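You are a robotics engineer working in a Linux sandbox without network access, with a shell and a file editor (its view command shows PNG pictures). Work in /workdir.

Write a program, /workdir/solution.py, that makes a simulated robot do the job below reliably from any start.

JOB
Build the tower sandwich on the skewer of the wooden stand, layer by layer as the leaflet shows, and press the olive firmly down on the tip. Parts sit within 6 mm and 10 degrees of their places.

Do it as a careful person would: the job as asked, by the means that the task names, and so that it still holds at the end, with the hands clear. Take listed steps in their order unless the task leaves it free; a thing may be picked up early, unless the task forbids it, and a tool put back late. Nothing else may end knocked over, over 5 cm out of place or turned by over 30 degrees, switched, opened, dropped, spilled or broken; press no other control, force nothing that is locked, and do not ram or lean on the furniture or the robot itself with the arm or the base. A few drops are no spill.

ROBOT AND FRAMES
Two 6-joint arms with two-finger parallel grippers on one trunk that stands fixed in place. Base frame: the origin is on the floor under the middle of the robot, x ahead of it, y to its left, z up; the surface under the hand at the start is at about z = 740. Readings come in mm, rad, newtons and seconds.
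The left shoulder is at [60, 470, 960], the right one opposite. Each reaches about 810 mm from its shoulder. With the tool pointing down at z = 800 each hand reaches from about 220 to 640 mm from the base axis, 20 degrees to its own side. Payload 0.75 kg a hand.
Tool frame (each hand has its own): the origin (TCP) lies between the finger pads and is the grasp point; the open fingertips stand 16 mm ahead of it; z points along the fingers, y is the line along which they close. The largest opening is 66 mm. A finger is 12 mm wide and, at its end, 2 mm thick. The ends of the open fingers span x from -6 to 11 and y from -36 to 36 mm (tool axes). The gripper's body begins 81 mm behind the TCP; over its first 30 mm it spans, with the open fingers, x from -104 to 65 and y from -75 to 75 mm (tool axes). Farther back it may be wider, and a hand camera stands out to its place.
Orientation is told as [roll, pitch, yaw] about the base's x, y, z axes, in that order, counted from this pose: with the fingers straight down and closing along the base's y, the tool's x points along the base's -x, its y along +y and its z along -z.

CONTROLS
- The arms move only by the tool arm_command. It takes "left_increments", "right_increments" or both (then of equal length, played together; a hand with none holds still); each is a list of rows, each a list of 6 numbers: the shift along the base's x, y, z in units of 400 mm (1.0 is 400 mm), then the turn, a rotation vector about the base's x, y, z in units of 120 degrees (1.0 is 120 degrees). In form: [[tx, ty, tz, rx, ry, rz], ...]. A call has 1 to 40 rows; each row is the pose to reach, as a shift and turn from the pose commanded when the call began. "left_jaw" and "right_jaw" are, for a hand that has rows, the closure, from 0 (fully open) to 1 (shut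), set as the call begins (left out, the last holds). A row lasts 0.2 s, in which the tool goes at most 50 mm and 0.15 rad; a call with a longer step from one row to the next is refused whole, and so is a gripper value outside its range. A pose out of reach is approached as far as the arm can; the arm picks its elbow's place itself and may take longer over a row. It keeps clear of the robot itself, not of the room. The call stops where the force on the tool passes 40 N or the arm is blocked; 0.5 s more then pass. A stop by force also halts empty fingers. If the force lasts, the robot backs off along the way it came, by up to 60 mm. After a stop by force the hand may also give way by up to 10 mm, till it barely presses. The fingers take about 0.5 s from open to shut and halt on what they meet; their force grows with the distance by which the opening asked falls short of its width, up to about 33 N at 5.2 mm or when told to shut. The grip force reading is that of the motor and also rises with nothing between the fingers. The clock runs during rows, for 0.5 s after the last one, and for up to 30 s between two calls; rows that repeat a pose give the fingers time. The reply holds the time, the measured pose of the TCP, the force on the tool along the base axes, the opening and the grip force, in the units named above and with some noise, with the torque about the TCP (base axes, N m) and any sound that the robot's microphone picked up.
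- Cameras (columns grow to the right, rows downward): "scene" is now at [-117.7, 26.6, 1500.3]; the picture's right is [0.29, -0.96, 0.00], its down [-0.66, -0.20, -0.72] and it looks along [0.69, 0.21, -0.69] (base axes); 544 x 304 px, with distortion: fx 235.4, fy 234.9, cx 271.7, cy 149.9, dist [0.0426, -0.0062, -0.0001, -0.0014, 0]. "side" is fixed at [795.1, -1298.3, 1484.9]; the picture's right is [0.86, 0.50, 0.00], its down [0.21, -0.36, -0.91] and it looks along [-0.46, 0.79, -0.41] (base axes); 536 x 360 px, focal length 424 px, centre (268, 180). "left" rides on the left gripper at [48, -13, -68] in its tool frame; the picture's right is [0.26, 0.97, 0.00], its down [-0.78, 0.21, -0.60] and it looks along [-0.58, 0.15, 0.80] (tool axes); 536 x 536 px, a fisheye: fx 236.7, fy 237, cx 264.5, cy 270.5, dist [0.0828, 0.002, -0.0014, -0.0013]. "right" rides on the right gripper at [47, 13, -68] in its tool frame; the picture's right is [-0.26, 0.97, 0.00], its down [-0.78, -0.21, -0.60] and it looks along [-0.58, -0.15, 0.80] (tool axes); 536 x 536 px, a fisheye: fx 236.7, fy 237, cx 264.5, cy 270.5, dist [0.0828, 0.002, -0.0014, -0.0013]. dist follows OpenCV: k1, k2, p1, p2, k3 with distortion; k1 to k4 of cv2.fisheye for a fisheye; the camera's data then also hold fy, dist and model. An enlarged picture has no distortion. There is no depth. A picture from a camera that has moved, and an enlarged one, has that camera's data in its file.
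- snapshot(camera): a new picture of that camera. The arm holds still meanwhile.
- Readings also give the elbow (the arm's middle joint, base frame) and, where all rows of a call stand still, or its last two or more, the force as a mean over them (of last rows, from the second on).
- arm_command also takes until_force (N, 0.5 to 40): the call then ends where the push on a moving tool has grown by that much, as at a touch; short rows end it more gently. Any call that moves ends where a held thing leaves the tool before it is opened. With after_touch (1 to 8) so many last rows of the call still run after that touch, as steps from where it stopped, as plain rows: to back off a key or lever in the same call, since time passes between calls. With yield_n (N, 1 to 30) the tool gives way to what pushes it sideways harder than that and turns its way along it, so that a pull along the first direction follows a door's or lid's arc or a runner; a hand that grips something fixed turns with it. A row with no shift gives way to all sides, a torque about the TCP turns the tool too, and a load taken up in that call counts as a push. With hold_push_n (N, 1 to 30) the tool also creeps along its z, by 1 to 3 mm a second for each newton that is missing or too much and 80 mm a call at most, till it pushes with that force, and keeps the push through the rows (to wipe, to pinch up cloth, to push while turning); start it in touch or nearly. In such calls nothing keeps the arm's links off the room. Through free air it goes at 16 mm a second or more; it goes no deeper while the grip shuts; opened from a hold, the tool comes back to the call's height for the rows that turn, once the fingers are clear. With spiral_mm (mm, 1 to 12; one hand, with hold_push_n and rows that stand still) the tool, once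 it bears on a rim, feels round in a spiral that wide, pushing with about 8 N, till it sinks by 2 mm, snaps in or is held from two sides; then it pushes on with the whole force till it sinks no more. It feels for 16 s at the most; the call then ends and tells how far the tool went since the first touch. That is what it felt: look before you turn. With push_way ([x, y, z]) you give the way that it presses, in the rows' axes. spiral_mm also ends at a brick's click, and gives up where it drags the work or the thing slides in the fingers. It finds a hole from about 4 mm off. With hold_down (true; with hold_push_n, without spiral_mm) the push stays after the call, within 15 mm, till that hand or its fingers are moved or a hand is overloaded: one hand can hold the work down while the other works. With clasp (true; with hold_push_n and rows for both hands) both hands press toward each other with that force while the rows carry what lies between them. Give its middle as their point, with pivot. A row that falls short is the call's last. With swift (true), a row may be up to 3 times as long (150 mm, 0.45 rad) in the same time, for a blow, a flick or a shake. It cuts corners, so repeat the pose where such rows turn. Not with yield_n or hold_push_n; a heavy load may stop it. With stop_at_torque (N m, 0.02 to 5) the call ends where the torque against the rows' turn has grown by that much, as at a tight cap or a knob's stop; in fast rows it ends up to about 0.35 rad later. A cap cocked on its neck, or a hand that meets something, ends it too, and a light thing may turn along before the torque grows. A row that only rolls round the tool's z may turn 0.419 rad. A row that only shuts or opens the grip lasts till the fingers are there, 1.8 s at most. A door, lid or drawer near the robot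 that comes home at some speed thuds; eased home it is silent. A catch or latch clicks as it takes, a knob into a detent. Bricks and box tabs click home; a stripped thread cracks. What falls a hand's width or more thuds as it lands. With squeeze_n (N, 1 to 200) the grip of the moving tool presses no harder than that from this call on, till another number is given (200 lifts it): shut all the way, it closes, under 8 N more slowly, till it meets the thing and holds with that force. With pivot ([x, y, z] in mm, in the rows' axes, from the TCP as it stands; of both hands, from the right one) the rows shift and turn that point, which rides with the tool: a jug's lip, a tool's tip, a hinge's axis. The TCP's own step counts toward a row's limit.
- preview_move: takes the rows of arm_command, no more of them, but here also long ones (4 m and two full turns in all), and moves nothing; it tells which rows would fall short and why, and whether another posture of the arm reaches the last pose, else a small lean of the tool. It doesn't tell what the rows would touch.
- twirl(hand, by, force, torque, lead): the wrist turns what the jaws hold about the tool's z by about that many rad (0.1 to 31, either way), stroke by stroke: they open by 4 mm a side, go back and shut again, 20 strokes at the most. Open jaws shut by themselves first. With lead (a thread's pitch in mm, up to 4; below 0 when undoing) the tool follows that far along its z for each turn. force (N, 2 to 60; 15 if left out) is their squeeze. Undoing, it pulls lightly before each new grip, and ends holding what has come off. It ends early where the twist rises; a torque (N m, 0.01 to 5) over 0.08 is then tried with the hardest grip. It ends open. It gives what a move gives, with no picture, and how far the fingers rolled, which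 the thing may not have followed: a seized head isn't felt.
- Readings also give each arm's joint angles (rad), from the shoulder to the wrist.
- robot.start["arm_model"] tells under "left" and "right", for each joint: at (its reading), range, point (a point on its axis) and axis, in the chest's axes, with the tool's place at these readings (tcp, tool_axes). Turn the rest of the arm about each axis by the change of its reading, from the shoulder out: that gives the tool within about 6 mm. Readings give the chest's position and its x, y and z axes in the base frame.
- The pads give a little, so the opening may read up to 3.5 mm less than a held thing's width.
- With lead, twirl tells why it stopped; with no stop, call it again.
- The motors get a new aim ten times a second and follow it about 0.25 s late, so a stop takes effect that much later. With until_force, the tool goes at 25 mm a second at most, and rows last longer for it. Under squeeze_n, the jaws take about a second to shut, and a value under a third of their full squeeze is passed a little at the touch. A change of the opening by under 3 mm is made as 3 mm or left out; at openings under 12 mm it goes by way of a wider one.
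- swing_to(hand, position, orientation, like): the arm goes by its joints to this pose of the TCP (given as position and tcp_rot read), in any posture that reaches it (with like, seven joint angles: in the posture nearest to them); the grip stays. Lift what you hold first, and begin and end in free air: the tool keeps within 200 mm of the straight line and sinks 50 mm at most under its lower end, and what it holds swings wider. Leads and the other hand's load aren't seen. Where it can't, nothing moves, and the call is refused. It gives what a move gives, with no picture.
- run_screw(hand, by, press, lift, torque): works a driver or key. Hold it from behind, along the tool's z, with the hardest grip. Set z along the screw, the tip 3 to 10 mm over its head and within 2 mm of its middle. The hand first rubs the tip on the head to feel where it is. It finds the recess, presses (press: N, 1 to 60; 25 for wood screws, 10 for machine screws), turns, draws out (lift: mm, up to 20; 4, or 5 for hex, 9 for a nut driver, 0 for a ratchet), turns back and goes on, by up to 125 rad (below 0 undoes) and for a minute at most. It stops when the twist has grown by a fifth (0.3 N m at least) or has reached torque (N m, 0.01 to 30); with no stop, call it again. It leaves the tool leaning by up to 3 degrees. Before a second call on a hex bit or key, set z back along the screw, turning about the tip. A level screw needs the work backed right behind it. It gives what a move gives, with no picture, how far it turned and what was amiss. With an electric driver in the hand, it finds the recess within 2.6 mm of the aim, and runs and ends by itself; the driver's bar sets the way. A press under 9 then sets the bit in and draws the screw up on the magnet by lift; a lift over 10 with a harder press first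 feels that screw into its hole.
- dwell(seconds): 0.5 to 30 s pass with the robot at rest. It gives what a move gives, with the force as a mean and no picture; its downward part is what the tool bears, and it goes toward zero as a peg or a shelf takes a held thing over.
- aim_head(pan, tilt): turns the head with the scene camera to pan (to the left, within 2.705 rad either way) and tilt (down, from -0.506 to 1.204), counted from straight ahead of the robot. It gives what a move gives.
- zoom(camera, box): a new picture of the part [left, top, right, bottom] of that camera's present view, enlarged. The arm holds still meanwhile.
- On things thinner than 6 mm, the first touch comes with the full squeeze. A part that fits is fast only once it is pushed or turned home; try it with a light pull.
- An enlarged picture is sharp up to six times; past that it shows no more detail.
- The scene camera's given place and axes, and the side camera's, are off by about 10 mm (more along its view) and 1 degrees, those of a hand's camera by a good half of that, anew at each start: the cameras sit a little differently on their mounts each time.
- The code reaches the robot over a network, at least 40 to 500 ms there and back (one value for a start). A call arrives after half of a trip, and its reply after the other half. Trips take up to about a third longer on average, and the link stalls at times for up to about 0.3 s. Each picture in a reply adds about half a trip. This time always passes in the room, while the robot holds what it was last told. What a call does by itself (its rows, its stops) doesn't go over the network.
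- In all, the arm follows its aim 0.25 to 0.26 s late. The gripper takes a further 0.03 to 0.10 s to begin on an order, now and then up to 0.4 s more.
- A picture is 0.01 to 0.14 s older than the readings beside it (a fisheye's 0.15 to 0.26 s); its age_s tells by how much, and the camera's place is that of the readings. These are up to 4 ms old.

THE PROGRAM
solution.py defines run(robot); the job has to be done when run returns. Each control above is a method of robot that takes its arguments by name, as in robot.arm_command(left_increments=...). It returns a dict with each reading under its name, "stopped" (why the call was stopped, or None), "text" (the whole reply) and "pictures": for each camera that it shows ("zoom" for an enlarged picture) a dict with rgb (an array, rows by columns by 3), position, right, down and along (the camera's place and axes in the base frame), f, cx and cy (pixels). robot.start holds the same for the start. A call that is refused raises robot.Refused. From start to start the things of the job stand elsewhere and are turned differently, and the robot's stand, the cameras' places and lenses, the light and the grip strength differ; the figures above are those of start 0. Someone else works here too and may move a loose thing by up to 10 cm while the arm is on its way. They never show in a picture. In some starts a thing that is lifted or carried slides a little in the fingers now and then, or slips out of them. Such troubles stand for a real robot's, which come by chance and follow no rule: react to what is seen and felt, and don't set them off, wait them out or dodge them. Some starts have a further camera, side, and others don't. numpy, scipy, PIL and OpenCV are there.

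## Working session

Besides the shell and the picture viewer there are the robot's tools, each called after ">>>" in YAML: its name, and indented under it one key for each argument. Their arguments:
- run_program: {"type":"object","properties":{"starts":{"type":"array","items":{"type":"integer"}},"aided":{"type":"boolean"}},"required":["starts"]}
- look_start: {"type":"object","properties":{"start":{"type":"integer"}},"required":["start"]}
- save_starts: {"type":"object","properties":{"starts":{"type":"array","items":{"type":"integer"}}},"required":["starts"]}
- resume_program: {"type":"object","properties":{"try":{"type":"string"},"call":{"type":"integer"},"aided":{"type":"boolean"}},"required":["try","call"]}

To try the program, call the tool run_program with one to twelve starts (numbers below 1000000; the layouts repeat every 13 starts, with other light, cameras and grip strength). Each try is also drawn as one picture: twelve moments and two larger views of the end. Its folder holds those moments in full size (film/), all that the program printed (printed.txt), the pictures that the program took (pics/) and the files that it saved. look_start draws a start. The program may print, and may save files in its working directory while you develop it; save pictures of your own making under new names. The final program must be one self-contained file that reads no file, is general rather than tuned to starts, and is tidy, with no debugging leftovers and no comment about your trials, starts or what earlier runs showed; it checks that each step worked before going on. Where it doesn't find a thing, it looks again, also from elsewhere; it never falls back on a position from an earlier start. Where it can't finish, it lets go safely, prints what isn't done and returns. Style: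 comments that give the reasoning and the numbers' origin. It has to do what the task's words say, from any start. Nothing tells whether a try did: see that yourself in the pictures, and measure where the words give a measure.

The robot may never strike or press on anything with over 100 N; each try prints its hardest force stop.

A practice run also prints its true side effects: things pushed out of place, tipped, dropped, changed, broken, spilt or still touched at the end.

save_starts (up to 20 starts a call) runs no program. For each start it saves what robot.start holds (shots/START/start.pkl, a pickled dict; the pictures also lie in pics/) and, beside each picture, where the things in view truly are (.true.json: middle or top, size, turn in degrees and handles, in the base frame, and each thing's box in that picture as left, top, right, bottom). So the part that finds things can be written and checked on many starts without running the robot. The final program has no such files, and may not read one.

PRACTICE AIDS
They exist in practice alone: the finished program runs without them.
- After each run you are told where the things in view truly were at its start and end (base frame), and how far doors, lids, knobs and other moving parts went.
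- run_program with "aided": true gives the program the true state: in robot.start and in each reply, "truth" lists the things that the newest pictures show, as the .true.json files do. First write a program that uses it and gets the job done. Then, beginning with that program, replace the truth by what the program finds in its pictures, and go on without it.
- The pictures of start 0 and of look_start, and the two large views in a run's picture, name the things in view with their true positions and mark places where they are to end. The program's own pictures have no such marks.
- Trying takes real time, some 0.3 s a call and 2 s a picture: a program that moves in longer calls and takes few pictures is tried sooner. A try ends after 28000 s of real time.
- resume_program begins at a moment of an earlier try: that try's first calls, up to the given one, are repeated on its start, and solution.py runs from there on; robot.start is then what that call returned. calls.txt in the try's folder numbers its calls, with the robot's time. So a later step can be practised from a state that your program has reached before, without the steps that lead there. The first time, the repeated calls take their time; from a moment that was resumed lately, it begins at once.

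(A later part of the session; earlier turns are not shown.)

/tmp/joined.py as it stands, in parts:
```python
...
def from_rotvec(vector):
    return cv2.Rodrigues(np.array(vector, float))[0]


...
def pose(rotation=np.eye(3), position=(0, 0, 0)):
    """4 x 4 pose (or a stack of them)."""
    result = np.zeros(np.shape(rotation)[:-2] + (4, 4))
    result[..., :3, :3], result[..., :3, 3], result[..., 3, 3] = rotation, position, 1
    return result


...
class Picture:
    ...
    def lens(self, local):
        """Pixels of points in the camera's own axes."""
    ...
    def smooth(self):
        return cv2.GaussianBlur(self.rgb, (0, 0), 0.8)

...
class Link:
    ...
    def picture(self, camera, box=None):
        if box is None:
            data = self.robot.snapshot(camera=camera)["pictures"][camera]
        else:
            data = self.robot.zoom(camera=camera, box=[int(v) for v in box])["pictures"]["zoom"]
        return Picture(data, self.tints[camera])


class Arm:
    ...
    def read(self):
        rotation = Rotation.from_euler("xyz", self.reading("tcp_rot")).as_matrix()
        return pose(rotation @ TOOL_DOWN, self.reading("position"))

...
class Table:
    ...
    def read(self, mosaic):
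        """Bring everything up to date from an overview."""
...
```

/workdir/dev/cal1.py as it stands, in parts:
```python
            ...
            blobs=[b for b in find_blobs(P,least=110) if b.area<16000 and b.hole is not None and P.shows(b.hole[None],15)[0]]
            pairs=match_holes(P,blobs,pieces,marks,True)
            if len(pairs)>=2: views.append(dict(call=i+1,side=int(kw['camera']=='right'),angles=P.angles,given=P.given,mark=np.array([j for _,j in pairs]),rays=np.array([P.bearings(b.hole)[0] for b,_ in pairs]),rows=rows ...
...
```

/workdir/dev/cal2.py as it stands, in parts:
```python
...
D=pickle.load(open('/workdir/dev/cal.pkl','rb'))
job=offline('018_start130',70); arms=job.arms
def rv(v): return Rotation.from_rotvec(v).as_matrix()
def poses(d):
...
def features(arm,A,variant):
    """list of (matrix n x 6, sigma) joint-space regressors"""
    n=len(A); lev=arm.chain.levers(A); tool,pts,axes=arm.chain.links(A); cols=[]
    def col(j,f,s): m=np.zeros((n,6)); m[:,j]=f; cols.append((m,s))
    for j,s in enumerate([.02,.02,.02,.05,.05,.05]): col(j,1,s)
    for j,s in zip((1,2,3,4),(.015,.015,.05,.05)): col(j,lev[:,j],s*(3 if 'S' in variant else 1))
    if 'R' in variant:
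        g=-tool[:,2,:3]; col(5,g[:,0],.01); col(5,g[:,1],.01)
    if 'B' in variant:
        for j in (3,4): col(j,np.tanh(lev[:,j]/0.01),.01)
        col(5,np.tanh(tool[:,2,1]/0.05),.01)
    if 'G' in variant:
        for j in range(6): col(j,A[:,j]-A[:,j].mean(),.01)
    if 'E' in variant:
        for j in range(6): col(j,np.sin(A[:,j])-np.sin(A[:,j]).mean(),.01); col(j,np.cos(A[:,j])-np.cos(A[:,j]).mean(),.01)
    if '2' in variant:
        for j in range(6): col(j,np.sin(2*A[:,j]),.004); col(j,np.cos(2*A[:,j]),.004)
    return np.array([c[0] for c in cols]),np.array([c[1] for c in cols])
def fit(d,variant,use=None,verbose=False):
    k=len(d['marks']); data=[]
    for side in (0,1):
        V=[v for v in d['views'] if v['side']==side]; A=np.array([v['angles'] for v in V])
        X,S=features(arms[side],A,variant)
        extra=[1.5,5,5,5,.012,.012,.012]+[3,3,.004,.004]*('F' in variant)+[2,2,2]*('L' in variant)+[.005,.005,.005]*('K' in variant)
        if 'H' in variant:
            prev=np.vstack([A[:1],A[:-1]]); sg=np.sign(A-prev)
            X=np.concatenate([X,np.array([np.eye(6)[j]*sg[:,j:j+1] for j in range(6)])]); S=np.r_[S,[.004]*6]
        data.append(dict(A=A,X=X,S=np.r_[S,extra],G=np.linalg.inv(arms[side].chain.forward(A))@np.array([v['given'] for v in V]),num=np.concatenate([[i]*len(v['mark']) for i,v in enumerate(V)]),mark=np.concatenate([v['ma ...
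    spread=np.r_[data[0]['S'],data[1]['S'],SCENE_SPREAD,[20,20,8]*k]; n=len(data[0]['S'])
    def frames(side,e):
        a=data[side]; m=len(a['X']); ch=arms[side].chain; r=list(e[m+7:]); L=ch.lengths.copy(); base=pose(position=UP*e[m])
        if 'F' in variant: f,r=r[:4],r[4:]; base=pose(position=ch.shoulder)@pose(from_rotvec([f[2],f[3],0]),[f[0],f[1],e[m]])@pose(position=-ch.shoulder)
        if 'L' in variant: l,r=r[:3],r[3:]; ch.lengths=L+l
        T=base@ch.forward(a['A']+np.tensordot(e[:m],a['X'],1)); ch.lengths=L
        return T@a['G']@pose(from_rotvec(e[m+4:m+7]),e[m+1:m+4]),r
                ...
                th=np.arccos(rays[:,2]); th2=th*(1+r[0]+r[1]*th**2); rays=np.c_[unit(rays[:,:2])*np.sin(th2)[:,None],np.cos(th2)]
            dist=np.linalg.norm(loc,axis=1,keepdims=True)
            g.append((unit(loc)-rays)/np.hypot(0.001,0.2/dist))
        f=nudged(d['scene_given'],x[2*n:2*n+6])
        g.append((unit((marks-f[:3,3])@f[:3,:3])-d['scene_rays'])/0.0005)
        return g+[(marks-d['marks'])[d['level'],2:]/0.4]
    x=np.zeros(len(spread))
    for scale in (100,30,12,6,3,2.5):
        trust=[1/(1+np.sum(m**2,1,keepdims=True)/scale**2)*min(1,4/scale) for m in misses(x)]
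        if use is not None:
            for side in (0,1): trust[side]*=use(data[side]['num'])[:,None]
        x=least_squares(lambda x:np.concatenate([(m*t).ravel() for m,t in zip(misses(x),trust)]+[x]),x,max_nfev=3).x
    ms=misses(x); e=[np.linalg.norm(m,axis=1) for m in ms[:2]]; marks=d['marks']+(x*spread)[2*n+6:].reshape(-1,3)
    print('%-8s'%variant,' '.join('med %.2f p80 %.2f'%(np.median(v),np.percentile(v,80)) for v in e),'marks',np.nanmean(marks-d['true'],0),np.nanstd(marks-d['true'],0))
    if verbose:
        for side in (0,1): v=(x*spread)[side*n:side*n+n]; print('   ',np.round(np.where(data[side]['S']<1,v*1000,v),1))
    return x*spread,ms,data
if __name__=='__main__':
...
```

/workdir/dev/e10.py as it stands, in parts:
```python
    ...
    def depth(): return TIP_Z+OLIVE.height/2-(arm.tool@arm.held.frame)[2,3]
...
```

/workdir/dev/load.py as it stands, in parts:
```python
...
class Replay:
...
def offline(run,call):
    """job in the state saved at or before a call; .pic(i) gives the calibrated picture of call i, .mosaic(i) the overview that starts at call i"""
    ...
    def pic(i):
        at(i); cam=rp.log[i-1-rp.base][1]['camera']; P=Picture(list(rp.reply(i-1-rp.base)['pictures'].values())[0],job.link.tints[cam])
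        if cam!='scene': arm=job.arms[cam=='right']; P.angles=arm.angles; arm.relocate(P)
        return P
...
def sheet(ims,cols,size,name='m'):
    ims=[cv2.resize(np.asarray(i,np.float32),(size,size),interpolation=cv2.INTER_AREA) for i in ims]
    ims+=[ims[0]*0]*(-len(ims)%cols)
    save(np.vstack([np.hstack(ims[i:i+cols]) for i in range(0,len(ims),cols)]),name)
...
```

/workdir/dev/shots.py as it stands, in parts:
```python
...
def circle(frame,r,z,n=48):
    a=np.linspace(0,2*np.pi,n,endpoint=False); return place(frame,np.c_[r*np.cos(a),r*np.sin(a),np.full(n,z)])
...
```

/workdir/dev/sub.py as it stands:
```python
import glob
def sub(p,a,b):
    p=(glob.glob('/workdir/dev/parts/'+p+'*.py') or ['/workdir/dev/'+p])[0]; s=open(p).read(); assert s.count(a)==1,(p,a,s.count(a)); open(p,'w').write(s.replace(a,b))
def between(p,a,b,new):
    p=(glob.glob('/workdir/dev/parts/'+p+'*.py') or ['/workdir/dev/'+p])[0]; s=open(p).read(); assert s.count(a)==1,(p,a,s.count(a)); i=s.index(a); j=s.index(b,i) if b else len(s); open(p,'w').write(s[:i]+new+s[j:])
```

View /workdir/dev/out/m.png

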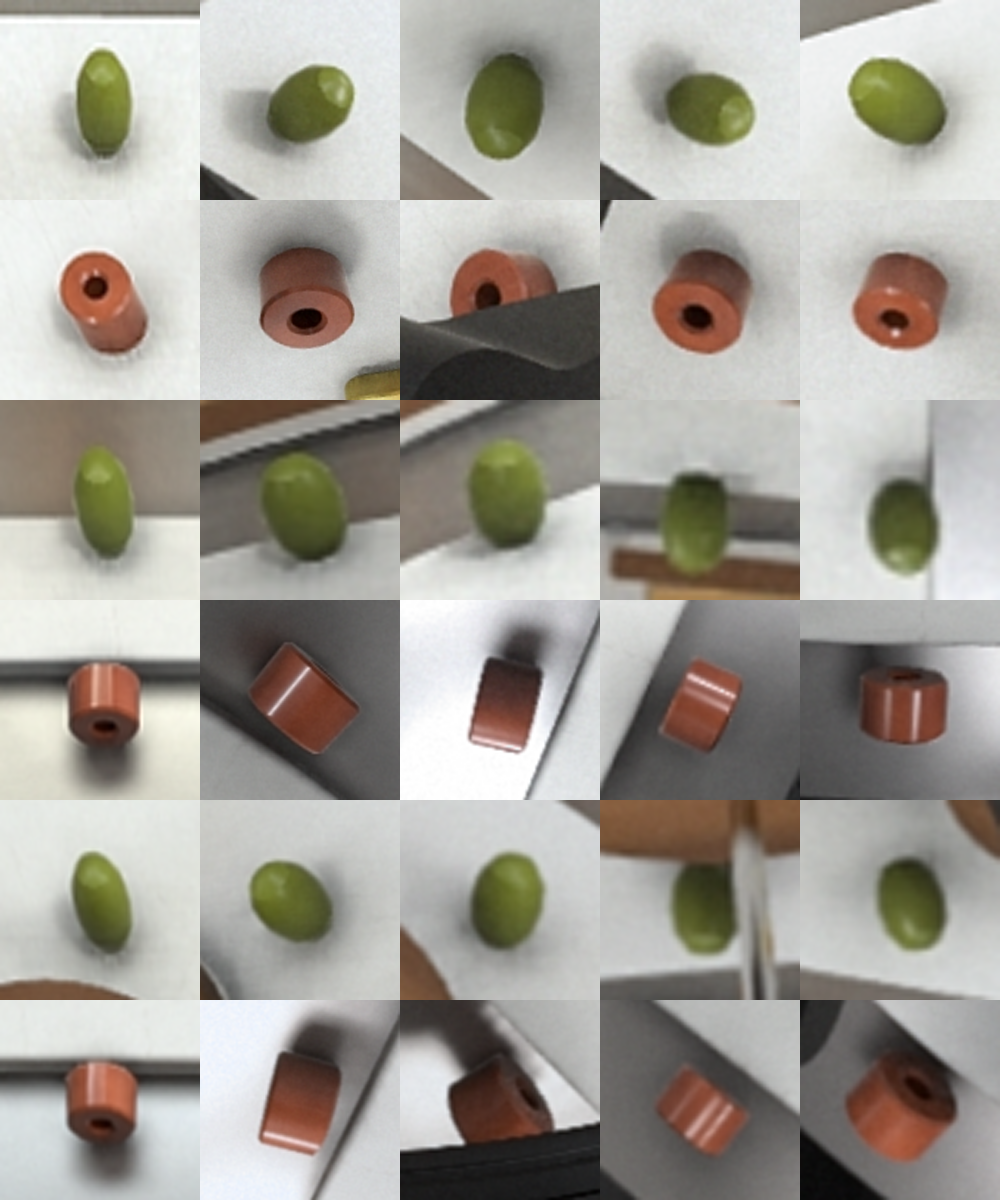

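```bash
cd /workdir && cat > dev/cal3.py <<'EOF'
__name__='x'
exec(open('/workdir/dev/cal2.py').read())
run=sys.argv[1]; d=D[run]
x,ms,data=fit(d,'F',verbose=True)
job=offline(run,70)
ims=[]
for side in (0,1):
    V=[v for v in d['views'] if v['side']==side]; a=data[side]; e=np.linalg.norm(ms[side],axis=1)
    print('side',side,'by mark',{d['kinds'][j]+str(j):'%.1f/%.1f'%(np.median(e[a['mark']==j]),np.percentile(e[a['mark']==j],80)) for j in set(a['mark'])})
    print(' by view',[ '%.0f'%np.median(e[a['num']==i]) for i in range(len(V))])
    bad=np.flatnonzero(e>5); rng=np.random.default_rng(0); rng.shuffle(bad)
    for k in sorted(bad[:24]):
        P=job.pic(V[a['num'][k]]['call']); px=P.lens(a['rays'][k][None])[0]; c=px.round().astype(int); h=22
        im=cv2.resize(np.pad(P.rgb,((h,h),(h,h),(0,0)))[c[1]:c[1]+2*h,c[0]:c[0]+2*h],(176,176),interpolation=cv2.INTER_CUBIC)
        q=((px-c+h+0.5)*4).astype(int); cv2.circle(im,tuple(q),2,(0,255,0),-1)
        cv2.putText(im,'%d %.0f %s'%(a['num'][k],e[k],d['kinds'][a['mark'][k]][:8]),(2,12),0,0.45,(0,0,255))
        ims.append(im)
sheet(ims,8,150)
EOF
python3 dev/cal3.py 018_start135
```

```text
F        med 0.92 p80 3.67 med 0.88 p80 4.01 marks [-0.34 -0.02 -0.12] [1.27 0.25 1.43]
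    [ -2.4  -0.1  -6.7  11.5  18.3 -20.3   3.9  -1.3  -1.1  -0.5  -2.9   4.1   0.   10.    3.9  -2.   -8.7   0.5  -0.5  -0.4   0. ]
    [  6.   -5.6   9.6 -15.9 -20.   -7.7   2.6  -0.5  -0.8  -0.    0.5  -1.6  -2.4  -3.9 -12.5   5.2   2.5  -0.3   0.5   0.8  -9. ]
side 0 by mark {'large toast0': '11.8/36.8', 'chicken patty1': '1.0/5.8', 'cheddar2': '9.1/14.7', 'tomato3': '8.7/20.8', 'small toast4': '0.7/1.1', 'tomato5': '1.1/20.8', 'large toast6': '0.9/1.3', 'omelette7': '0.7/1.1', 'sausage8': '1.5/21.1', 'medium toast9': '0.8/1.2', 'cheddar10': '0.8/3.7', 'medium toast11': '0.7/1.2', 'sausage12': '1.2/16.1', 'cucumber13': '1.6/16.6', 'small toast14': '1.1/1.6', 'cucumber15': '1.0/1.7', 'cherry tomato16': '0.9/1.5'}
 by view ['1', '1', '1', '1', '1', '1', '1', '27', '1', '1', '1', '21', '1', '1', '0', '1', '17', '1', '1', '1', '1', '1', '1', '1', '2', '1', '1', '1', '1', '1', '1', '1', '1', '1', '1', '1', '1', '12', '19', '0', '0', '2', '4', '1', '1', '1', '1', '2', '1', '1', '1', '1', '1', '1', '18', '1']
side 1 by mark {'large toast0': '22.4/24.2', 'chicken patty1': '19.7/55.0', 'cheddar2': '8.2/20.7', 'tomato3': '0.8/1.4', 'tomato5': '0.7/1.1', 'omelette7': '0.7/1.1', 'sausage8': '0.8/1.5', 'cheddar10': '0.7/0.9', 'medium toast11': '1.2/1.3', 'sausage12': '0.7/1.1', 'cucumber13': '0.8/1.5', 'small toast14': '0.9/20.6', 'cucumber15': '0.9/15.8', 'cherry tomato16': '1.0/1.1'}
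 by view ['0', '1', '1', '1', '28', '1', '1', '1', '1', '1', '1', '1', '1', '1', '1', '2', '1', '1', '2', '1', '1', '1', '1', '2', '1', '1', '1', '1', '1', '20', '10', '1', '2', '11', '2', '1', '1', '1', '1', '1', '1', '0', '1', '1', '1', '5', '0', '11', '1', '1', '1', '10', '1', '1', '1', '1', '1']
```

View /workdir/dev/out/m.png

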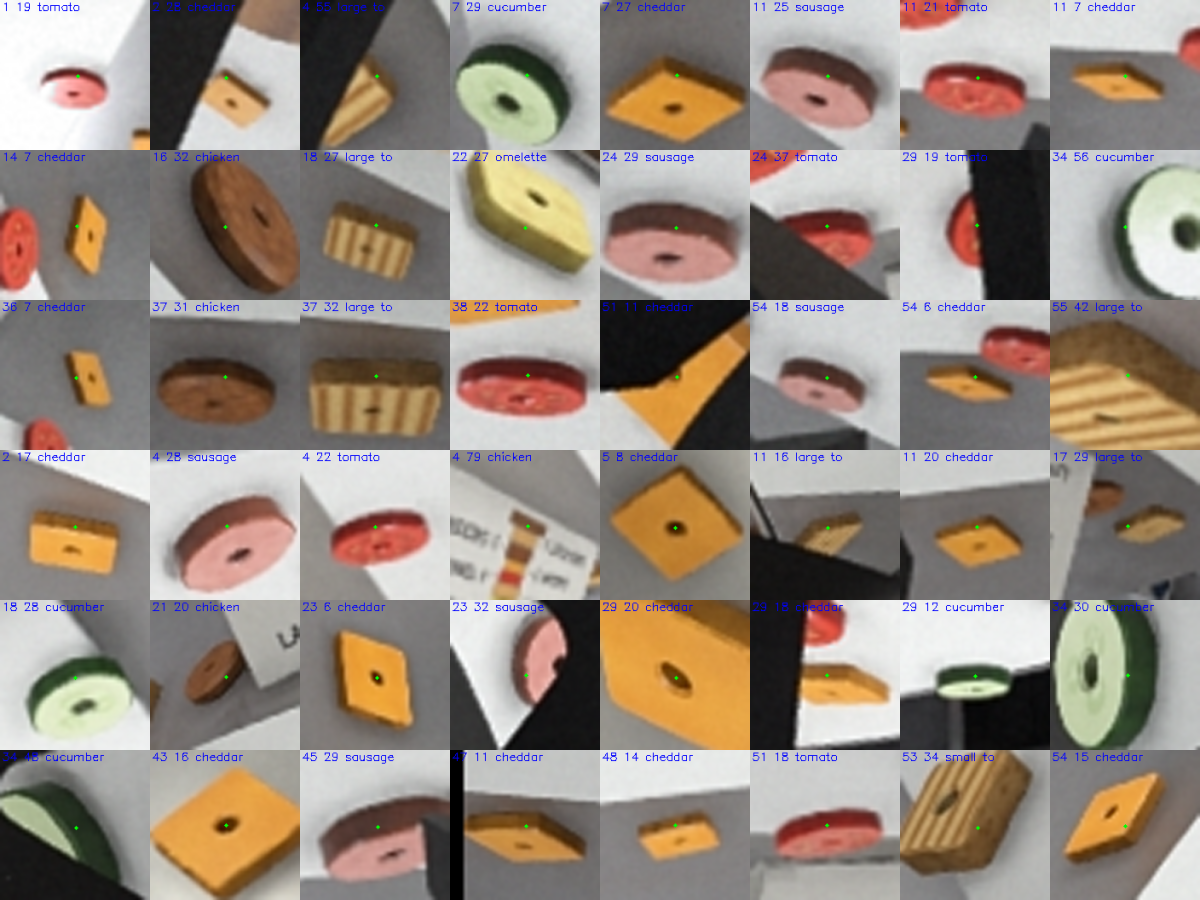

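```bash
cd /workdir && cp -r dev/parts dev/parts_c4 && cat > /tmp/ed.py <<'EOF'
exec(open('/workdir/dev/sub.py').read())
between('p3','''    @cached_property
    def hole(self):''','''    @cached_property
    def rim(self):''','''    @cached_property
    def hole(self):
        """Pixel of the middle of the dark hole, or None. Side walls and toast's stripes are dark
        too, but only the hole is bright all round: it is a pit that could be filled with light."""
        value = self.picture.smooth[self.window].max(axis=2)
        filled, before = np.where(self.depth > 0.2 * self.depth.max() + 1, value.max(), value), None
        while not np.array_equal(filled, before):
            filled, before = np.maximum(cv2.erode(filled, np.ones((3, 3))), value), filled
        pit = 1 - (value + 1) / (filled + 1)
        if pit.max() < 0.3:
            return None
        weight = np.clip(pit / pit.max() - 0.2, 0, 0.4)
        parts = ndimage.label(weight > 0)[0]
        weight *= parts == parts.ravel()[pit.argmax()]
        return np.array(ndimage.center_of_mass(weight))[::-1] + self.corner

''')
EOF
python3 /tmp/ed.py && sed -i 's/pairs=match_holes(P,blobs,pieces,marks,True)/pairs=match_holes(P,blobs,pieces,marks,True)/' dev/cal1.py && time python3 dev/cal1.py | grep -v "table\|grown" && sed -i 's|return g+\[(marks-d\[.marks.\])\[d\[.level.\],2:\]/0.4\]|return g+[(marks-d["marks"])[d["level"],2:]/LV[0]]|; s|        trust=\[1/(1+np.sum(m\*\*2,1,keepdims=True)/scale|        LV[0]=0.4 if scale<5 else 3\n&|; s|^def rv(v)|LV=[3]\n&|' dev/cal2.py && time python3 dev/cal2.py -v Fv
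```

```text
018_start130 [-6.91 -0.36  0.27] [1.05 0.89 0.25]
109 597
018_start135 [-0.8  -0.67  0.26] [1.21 0.4  0.24]
108 627
018_start140 [4.34 1.92 0.28] [0.56 0.57 0.25]
109 554
018_start130
         med 0.94 p80 1.63 med 1.20 p80 2.11 marks [-6.53 -0.59 -0.09] [1.37 0.59 0.98]
    [-20.8  -1.7   7.9  52.    2.8 -38.7   1.6  -7.6  -9.   -6.5  -0.3   3.1   3.   -8.8  -7.1  -4.2  -7.2]
    [-16.5  -7.9  -1.5  37.4  45.4  -1.9  -4.4  -4.1   5.7  -4.8   1.8   3.1  -0.3   4.7   2.8   2.5   4.9]
F        med 0.80 p80 1.43 med 1.16 p80 1.86 marks [-5.86 -0.42  0.32] [1.37 0.66 0.21]
    [-21.   -3.7   6.7  52.    2.4 -39.4   2.4  -4.    2.5  -0.1  -1.6   3.2   2.9  -8.5  -7.1  -4.5  -6.7  -0.8  -0.    0.7  -8.8]
    [-16.9  -1.9   0.9  37.3  45.9  -1.6  -1.4  -8.2  -8.9 -10.3   0.3   3.1  -0.2   4.4   2.4   2.8   4.4   0.9   0.2   0.5   2.5]
018_start135
         med 0.88 p80 1.46 med 0.82 p80 1.20 marks [-1.38 -0.49 -0.1 ] [0.2  0.2  0.96]
    [ -4.   -4.2  -8.7  11.4  17.8 -21.4   0.3   1.6   6.2   0.9  -1.6   4.2  -0.2  10.2   3.7  -3.   -7.9]
    [  5.3  -1.5  11.  -15.9 -19.9  -5.4   3.6  -3.1 -11.3  -3.    2.1  -1.7  -2.3  -4.1 -12.5   6.5   0.7]
F        med 0.77 p80 1.27 med 0.72 p80 1.01 marks [-0.52  0.07  0.3 ] [0.51 0.23 0.21]
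    [ -2.   -0.5  -6.9  11.5  18.  -21.1   2.9  -0.1   1.9   0.4  -2.6   4.2  -0.   10.1   3.9  -2.7  -8.1   0.5  -0.6   0.1   0.3]
    [  6.3  -5.1   9.7 -15.9 -20.   -8.2   2.6  -0.5  -2.1   0.    0.1  -1.6  -2.4  -3.9 -12.4   4.7   2.9  -0.2   0.5   0.4 -10.2]
018_start140
         med 1.07 p80 1.87 med 0.88 p80 1.51 marks [5.54 1.55 0.01] [0.37 0.29 0.99]
    [-23.   -6.5  -3.7  74.3 -28.2  -3.9   3.8  -5.9  11.1   2.   -0.4   1.   -1.5  -8.7  -4.7  -1.4  -8.3]
    [ 11.4 -11.   -5.5 -18.5 -33.  -13.2   0.3  -1.    5.2   0.3   2.   -1.8  -2.5  -9.   -6.2   3.2   3.2]
F        med 1.00 p80 1.71 med 0.89 p80 1.42 marks [6.09 1.91 0.34] [0.18 0.12 0.26]
    [-21.   -3.4  -2.   74.3 -27.6  -3.5   4.8  -9.4   3.2   1.4  -1.8   0.9  -1.3  -8.9  -4.6  -1.   -8.7  -0.6  -1.5   4.3  -3.5]
    [ 10.1  -8.5  -4.4 -18.5 -32.9 -13.7   1.1  -2.9   1.1  -1.5   0.4  -1.8  -2.5  -9.   -6.1   2.9   3.4  -0.2   1.7  -3.2  -3.6]
real	0m23.704s
user	0m26.018s
sys	0m0.348s

real	0m5.544s
user	0m10.624s
sys	0m0.048s
```

```bash
cd /workdir && cat > dev/cal4.py <<'EOF'
__name__='x'
src=open('/workdir/dev/cal2.py').read()
src=src.replace("zip((1,2,3,4),(.015,.015,.05,.05))","zip((1,2,3,4),(.005,.006,.01,.01) if 'T' in variant else (.015,.015,.05,.05))").replace("[3,3,.004,.004]","[1,1,.005,.005]")
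src=src.replace("    print('%-8s'%variant","    if verbose: print('%-8s'%variant").replace("    return x*spread,ms,data","    xx=x*spread\n    return [frames(s,xx[s*n:s*n+n])[0]@np.linalg.inv(data[s]['G']@pose(from_rotvec(xx[s*n:][len(data[s]['X'])+4:][:3]),xx[s*n:][len(data[s]['X'])+1:][:3])) for s in (0,1)],marks,ms,data")
exec(src)
for run,d in D.items():
    print(run)
    ref,mref,ms,data=fit(d,'FT',verbose=True)
    for variant,N in (('',0),('T',0),('FT',0),('FT',6),('FT',12),('FT',20),('F',12),('T',12)):
        use=lambda num:((num<12)|np.isin(num,12+np.linspace(0,41,N).astype(int)))*1.0
        T,marks,ms,_=fit(d,variant,use)
        sh=(marks-mref).mean(0)*[1,1,0]; out=''
        for s in (0,1):
            e=T[s][12:,:3,3]-ref[s][12:,:3,3]-sh; test=~(use(data[s]['num'])>0)
            out+=' | xy rms %.2f max %.2f z mean %.2f max %.2f test med %.2f'%(np.sqrt((e[:,:2]**2).sum(1).mean()),np.linalg.norm(e[:,:2],axis=1).max(),e[:,2].mean(),np.abs(e[:,2]).max(),np.median(np.linalg.norm(ms[s],axis=1)[test]))
        print('  %-3s %2d'%(variant,N),out)
EOF
python3 dev/cal4.py
```

```text
018_start130
FT       med 0.80 p80 1.43 med 1.18 p80 1.87 marks [-5.8  -1.08  0.32] [1.76 0.83 0.21]
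    [-22.5  -3.9   6.6  52.    2.4 -39.5   2.2  -3.7   2.5  -0.2  -1.7   3.2   2.9  -8.5  -7.1  -4.6  -6.6  -0.1  -0.    0.6  -9. ]
    [-18.4  -2.6   0.6  37.3  45.7  -1.8  -1.6  -7.   -4.3  -7.2   0.3   3.1  -0.3   4.5   2.5   2.6   4.6   0.1   0.1   0.9   1.9]
       0  | xy rms 0.88 max 2.03 z mean -0.13 max 1.90 test med 1.76 | xy rms 0.52 max 0.82 z mean 0.62 max 1.06 test med 1.73
  T    0  | xy rms 0.86 max 1.95 z mean -0.19 max 1.91 test med 1.78 | xy rms 0.45 max 0.71 z mean 0.46 max 0.90 test med 1.64
  FT   0  | xy rms 0.24 max 0.45 z mean 0.23 max 0.52 test med 1.23 | xy rms 0.51 max 0.84 z mean 0.59 max 1.22 test med 1.63
  FT   6  | xy rms 0.30 max 0.50 z mean 0.01 max 0.34 test med 1.32 | xy rms 0.32 max 0.60 z mean 0.19 max 0.36 test med 1.64
  FT  12  | xy rms 0.12 max 0.20 z mean 0.14 max 0.32 test med 1.05 | xy rms 0.46 max 0.75 z mean 0.38 max 0.67 test med 1.62
  FT  20  | xy rms 0.13 max 0.19 z mean 0.06 max 0.17 test med 1.00 | xy rms 0.19 max 0.37 z mean -0.06 max 0.24 test med 1.70
  F   12  | xy rms 0.14 max 0.26 z mean 0.16 max 0.36 test med 1.06 | xy rms 0.57 max 0.93 z mean 0.61 max 0.99 test med 1.61
  T   12  | xy rms 1.13 max 2.30 z mean -0.55 max 2.20 test med 1.09 | xy rms 0.60 max 0.95 z mean 0.46 max 1.44 test med 1.77
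018_start135
FT       med 0.77 p80 1.27 med 0.71 p80 1.01 marks [-0.67  0.41  0.3 ] [0.73 0.31 0.2 ]
    [ -1.3  -0.7  -7.   11.5  18.  -21.1   2.7  -0.1   1.5   0.2  -2.6   4.2  -0.   10.1   3.9  -2.7  -8.1   0.1  -0.5   0.1   0.1]
    [  7.1  -5.5   9.5 -15.9 -20.1  -8.3   2.3  -0.2  -1.3   0.3   0.   -1.6  -2.4  -3.9 -12.3   4.7   3.   -0.    0.5   0.5 -10.6]
       0  | xy rms 0.98 max 1.57 z mean 0.46 max 0.75 test med 1.43 | xy rms 1.09 max 2.29 z mean 0.57 max 2.83 test med 1.37
  T    0  | xy rms 0.87 max 1.43 z mean 0.24 max 0.51 test med 1.46 | xy rms 1.06 max 2.23 z mean 1.12 max 3.68 test med 1.45
  FT   0  | xy rms 0.35 max 0.71 z mean 0.22 max 0.56 test med 1.42 | xy rms 0.25 max 0.36 z mean 0.21 max 0.37 test med 0.88
  FT   6  | xy rms 0.30 max 0.57 z mean 0.14 max 0.42 test med 1.12 | xy rms 0.24 max 0.62 z mean 0.10 max 0.29 test med 0.88
  FT  12  | xy rms 0.15 max 0.26 z mean 0.06 max 0.29 test med 0.99 | xy rms 0.24 max 0.39 z mean 0.14 max 0.41 test med 0.82
  FT  20  | xy rms 0.13 max 0.23 z mean -0.16 max 0.26 test med 0.87 | xy rms 0.09 max 0.29 z mean 0.16 max 0.21 test med 0.82
  F   12  | xy rms 0.16 max 0.28 z mean 0.07 max 0.32 test med 0.98 | xy rms 0.25 max 0.46 z mean 0.03 max 0.27 test med 0.83
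  T   12  | xy rms 0.99 max 1.68 z mean 0.31 max 0.97 test med 1.08 | xy rms 0.92 max 2.07 z mean 0.18 max 2.27 test med 1.10
018_start140
FT       med 0.99 p80 1.71 med 0.88 p80 1.41 marks [6.6  1.69 0.35] [0.08 0.14 0.24]
    [-21.4  -4.1  -2.5  74.3 -27.7  -3.6   4.1  -8.4   2.8   0.5  -1.9   0.9  -1.3  -8.9  -4.6  -1.1  -8.6  -0.1  -1.5   4.2  -3.8]
    [  9.8  -8.8  -4.6 -18.5 -32.9 -13.6   0.9  -2.4   1.5  -1.5   0.3  -1.8  -2.5  -9.   -6.1   2.9   3.4  -0.    1.5  -3.   -3.9]
       0  | xy rms 1.23 max 2.18 z mean 0.07 max 1.88 test med 2.38 | xy rms 0.98 max 1.77 z mean -0.32 max 1.38 test med 1.77
  T    0  | xy rms 1.21 max 2.18 z mean 0.29 max 1.84 test med 2.39 | xy rms 0.96 max 1.65 z mean 0.17 max 1.76 test med 1.57
  FT   0  | xy rms 0.68 max 1.43 z mean 0.45 max 0.99 test med 2.14 | xy rms 0.63 max 1.08 z mean 0.18 max 1.08 test med 1.61
  FT   6  | xy rms 0.39 max 0.73 z mean -0.03 max 0.63 test med 1.74 | xy rms 0.64 max 1.26 z mean 0.06 max 1.10 test med 1.34
  FT  12  | xy rms 0.25 max 0.51 z mean 0.14 max 0.35 test med 1.19 | xy rms 0.23 max 0.36 z mean -0.09 max 0.33 test med 1.15
  FT  20  | xy rms 0.19 max 0.37 z mean 0.04 max 0.24 test med 1.12 | xy rms 0.21 max 0.49 z mean -0.17 max 0.43 test med 1.08
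  F   12  | xy rms 0.22 max 0.38 z mean 0.18 max 0.44 test med 1.18 | xy rms 0.19 max 0.35 z mean -0.10 max 0.29 test med 1.14
  T   12  | xy rms 1.43 max 2.88 z mean 0.25 max 1.93 test med 1.49 | xy rms 0.97 max 1.51 z mean 0.19 max 1.34 test med 1.15
```

```bash
cd /workdir && cat dev/t19.py dev/t20.py dev/locs.py; grep -h " held " runs/017_start1*/log.txt | awk '{s=$0; gsub(/[\[\]]/," ",s); split(s,a," "); if (a[7]^2>9) print}' | head -50
```

```text
exec(open('/workdir/dev/load.py').read())
ims=[]
for c in (653,681,711,739,772,801):
    job=offline('016_start3',c); arm=job.arms[0]; P=job.pic(c); P.frame=np.linalg.inv(arm.tool)@P.frame
    held=Piece(CHERRY,np.linalg.inv(hand_on(CHERRY,-0.7))); sq=min((arm.reading('width')+1)/25.4,1)
    f,cl=sight_hole(P,held,sq,11); s,su=sight_swing(P,f,sq)
    print(c,(np.linalg.inv(held.frame)@f.frame)[:3,3],'%.2f'%cl,np.degrees(to_rotvec((np.linalg.inv(held.frame)@s.frame)[:3,:3])),'%.2f'%su)
    im=P.rgb.copy()
    for r,z in ((4,11),(8,11),(4,-11)): poly(im,P.project(place(s.frame,ring(r*np.array([1,sq,1]),z)[0])),(0,255,0))
    px=P.project(place(s.frame,vertices(CHERRY)*[1,sq,1])); poly(im,cv2.convexHull(px.astype(np.float32))[:,0],(0,0,255)); ims.append(im)
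for cs,kind in (((574,576,578,588,590),FRANKFURTER),((648,),CHERRY),((762,765,767),CHERRY)):
    job=offline('016_start3',cs[0]); T=job.table; m=T.view
    mc={574:566,648:640,762:754}[cs[0]]; m=job.mosaic(mc); T.pieces=[p for p in T.pieces if p.kind is not kind]; T.built=15 if kind is FRANKFURTER else 17; T.add_pieces(m,200)
    piece=[p for p in T.pieces if p.kind is kind][0]; print('overview',piece.middle,piece.axis)
    o=Outline(piece.blob,piece.middle); o.noise*=2; outs=[o]
    for c in cs:
        P=job.pic(c); o=outline_of(P,piece,12); outs.insert(0,o)
        f,mis=explain(kind,[o],T.board); f2,mis2=explain(kind,[o,outs[-1]],T.board); f3,mis3=explain(kind,outs,T.board)
        print(c,f[:3,3]-piece.middle,f[:3,2],'%.2f'%mis,'|',f2[:3,3]-piece.middle,f2[:3,2],'%.2f'%mis2,'|',f3[:3,3]-piece.middle,f3[:3,2],'%.2f'%mis3)
        im=P.rgb.copy(); poly(im,cv2.convexHull(P.project(place(f3,vertices(kind))).astype(np.float32))[:,0],(0,0,255))
        for q in P.project(o.eye+np.c_[np.r_[o.points,[o.hole]],np.full(len(o.points)+1,o.range)]@o.axes.T): cv2.circle(im,tuple(q.astype(int)),2,(0,255,0),-1)
        ims.append(im)
sheet(ims,5,300)
exec(open('/workdir/dev/load.py').read()); exec(open('/workdir/dev/locs.py').read())
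ims=[]
for c,P,piece,job in locs('016_start3'):
    if c>680: break
    out=[]
    for PALE,BRIGHT in ((9,1),(0.55,0.6),(0.4,0.6),(0.3,0.6)):
        o=outline_of(P,piece,12); f,mis=explain(piece.kind,[o],job.table.board)
        out.append('%s %.2f %.2f'%(np.round(f[:3,3]-piece.middle,1),np.arccos(abs(f[2,2])),mis))
        if PALE==0.4:
            im=P.rgb.copy(); poly(im,cv2.convexHull(P.project(place(f,vertices(piece.kind))).astype(np.float32))[:,0],(0,0,255))
            for q in P.project(o.eye+np.c_[o.points,np.full(len(o.points),o.range)]@o.axes.T): cv2.circle(im,tuple(q.astype(int)),2,(0,255,0),-1)
            ims.append(im)
    print(c,piece.kind.name[:8],' | '.join(out))
sheet(ims,7,220)
# yields (call, picture, expected piece, job) for each locate picture of a run
import re
def locs(run):
    kinds={k.name:k for k in RECIPE}; last=None
    for l in open(f'/workdir/runs/{run}/log.txt'):
        m=re.match(r' *(\d+) LAYER \d+ (.*) at \((.*)\)',l)
        if m: last=(int(m[1]),kinds[m[2]],np.array(eval(m[3])))
        m=re.match(r' *(\d+)   locate',l)
        if m:
            c=int(m[1]); job=offline(run,c); T=job.table
            near=[p for p in T.pieces if p.kind is last[1] and np.linalg.norm(p.middle-last[2])<4]
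            piece=near[0] if near else Piece(last[1],upright(*last[2]))
            yield c,job.pic(c),piece,job
 754   held [0.15 0.1 ] 0.70 swing 15.6 0.73 width 23.9 5.6
 795   held [-0.45  0.55] 0.56 swing 14.5 0.69 width 22.9 5.2
 207   held [0.45 0.7 ] 0.60 swing 9.4 0.65 width 38.3 3.2
 290   held [-0.9   0.25] 0.69 swing 17.2 0.67 width 44.0 3.1
 354   held [-6.75  1.  ] 0.57 swing 14.5 0.65 width 49.4 2.7
 525   held [-0.15  0.7 ] 0.73 swing 17.2 0.65 width 44.0 2.9
 643   held [-1.35  0.7 ] 0.57 swing 4.2 0.81 width 38.3 3.2
```

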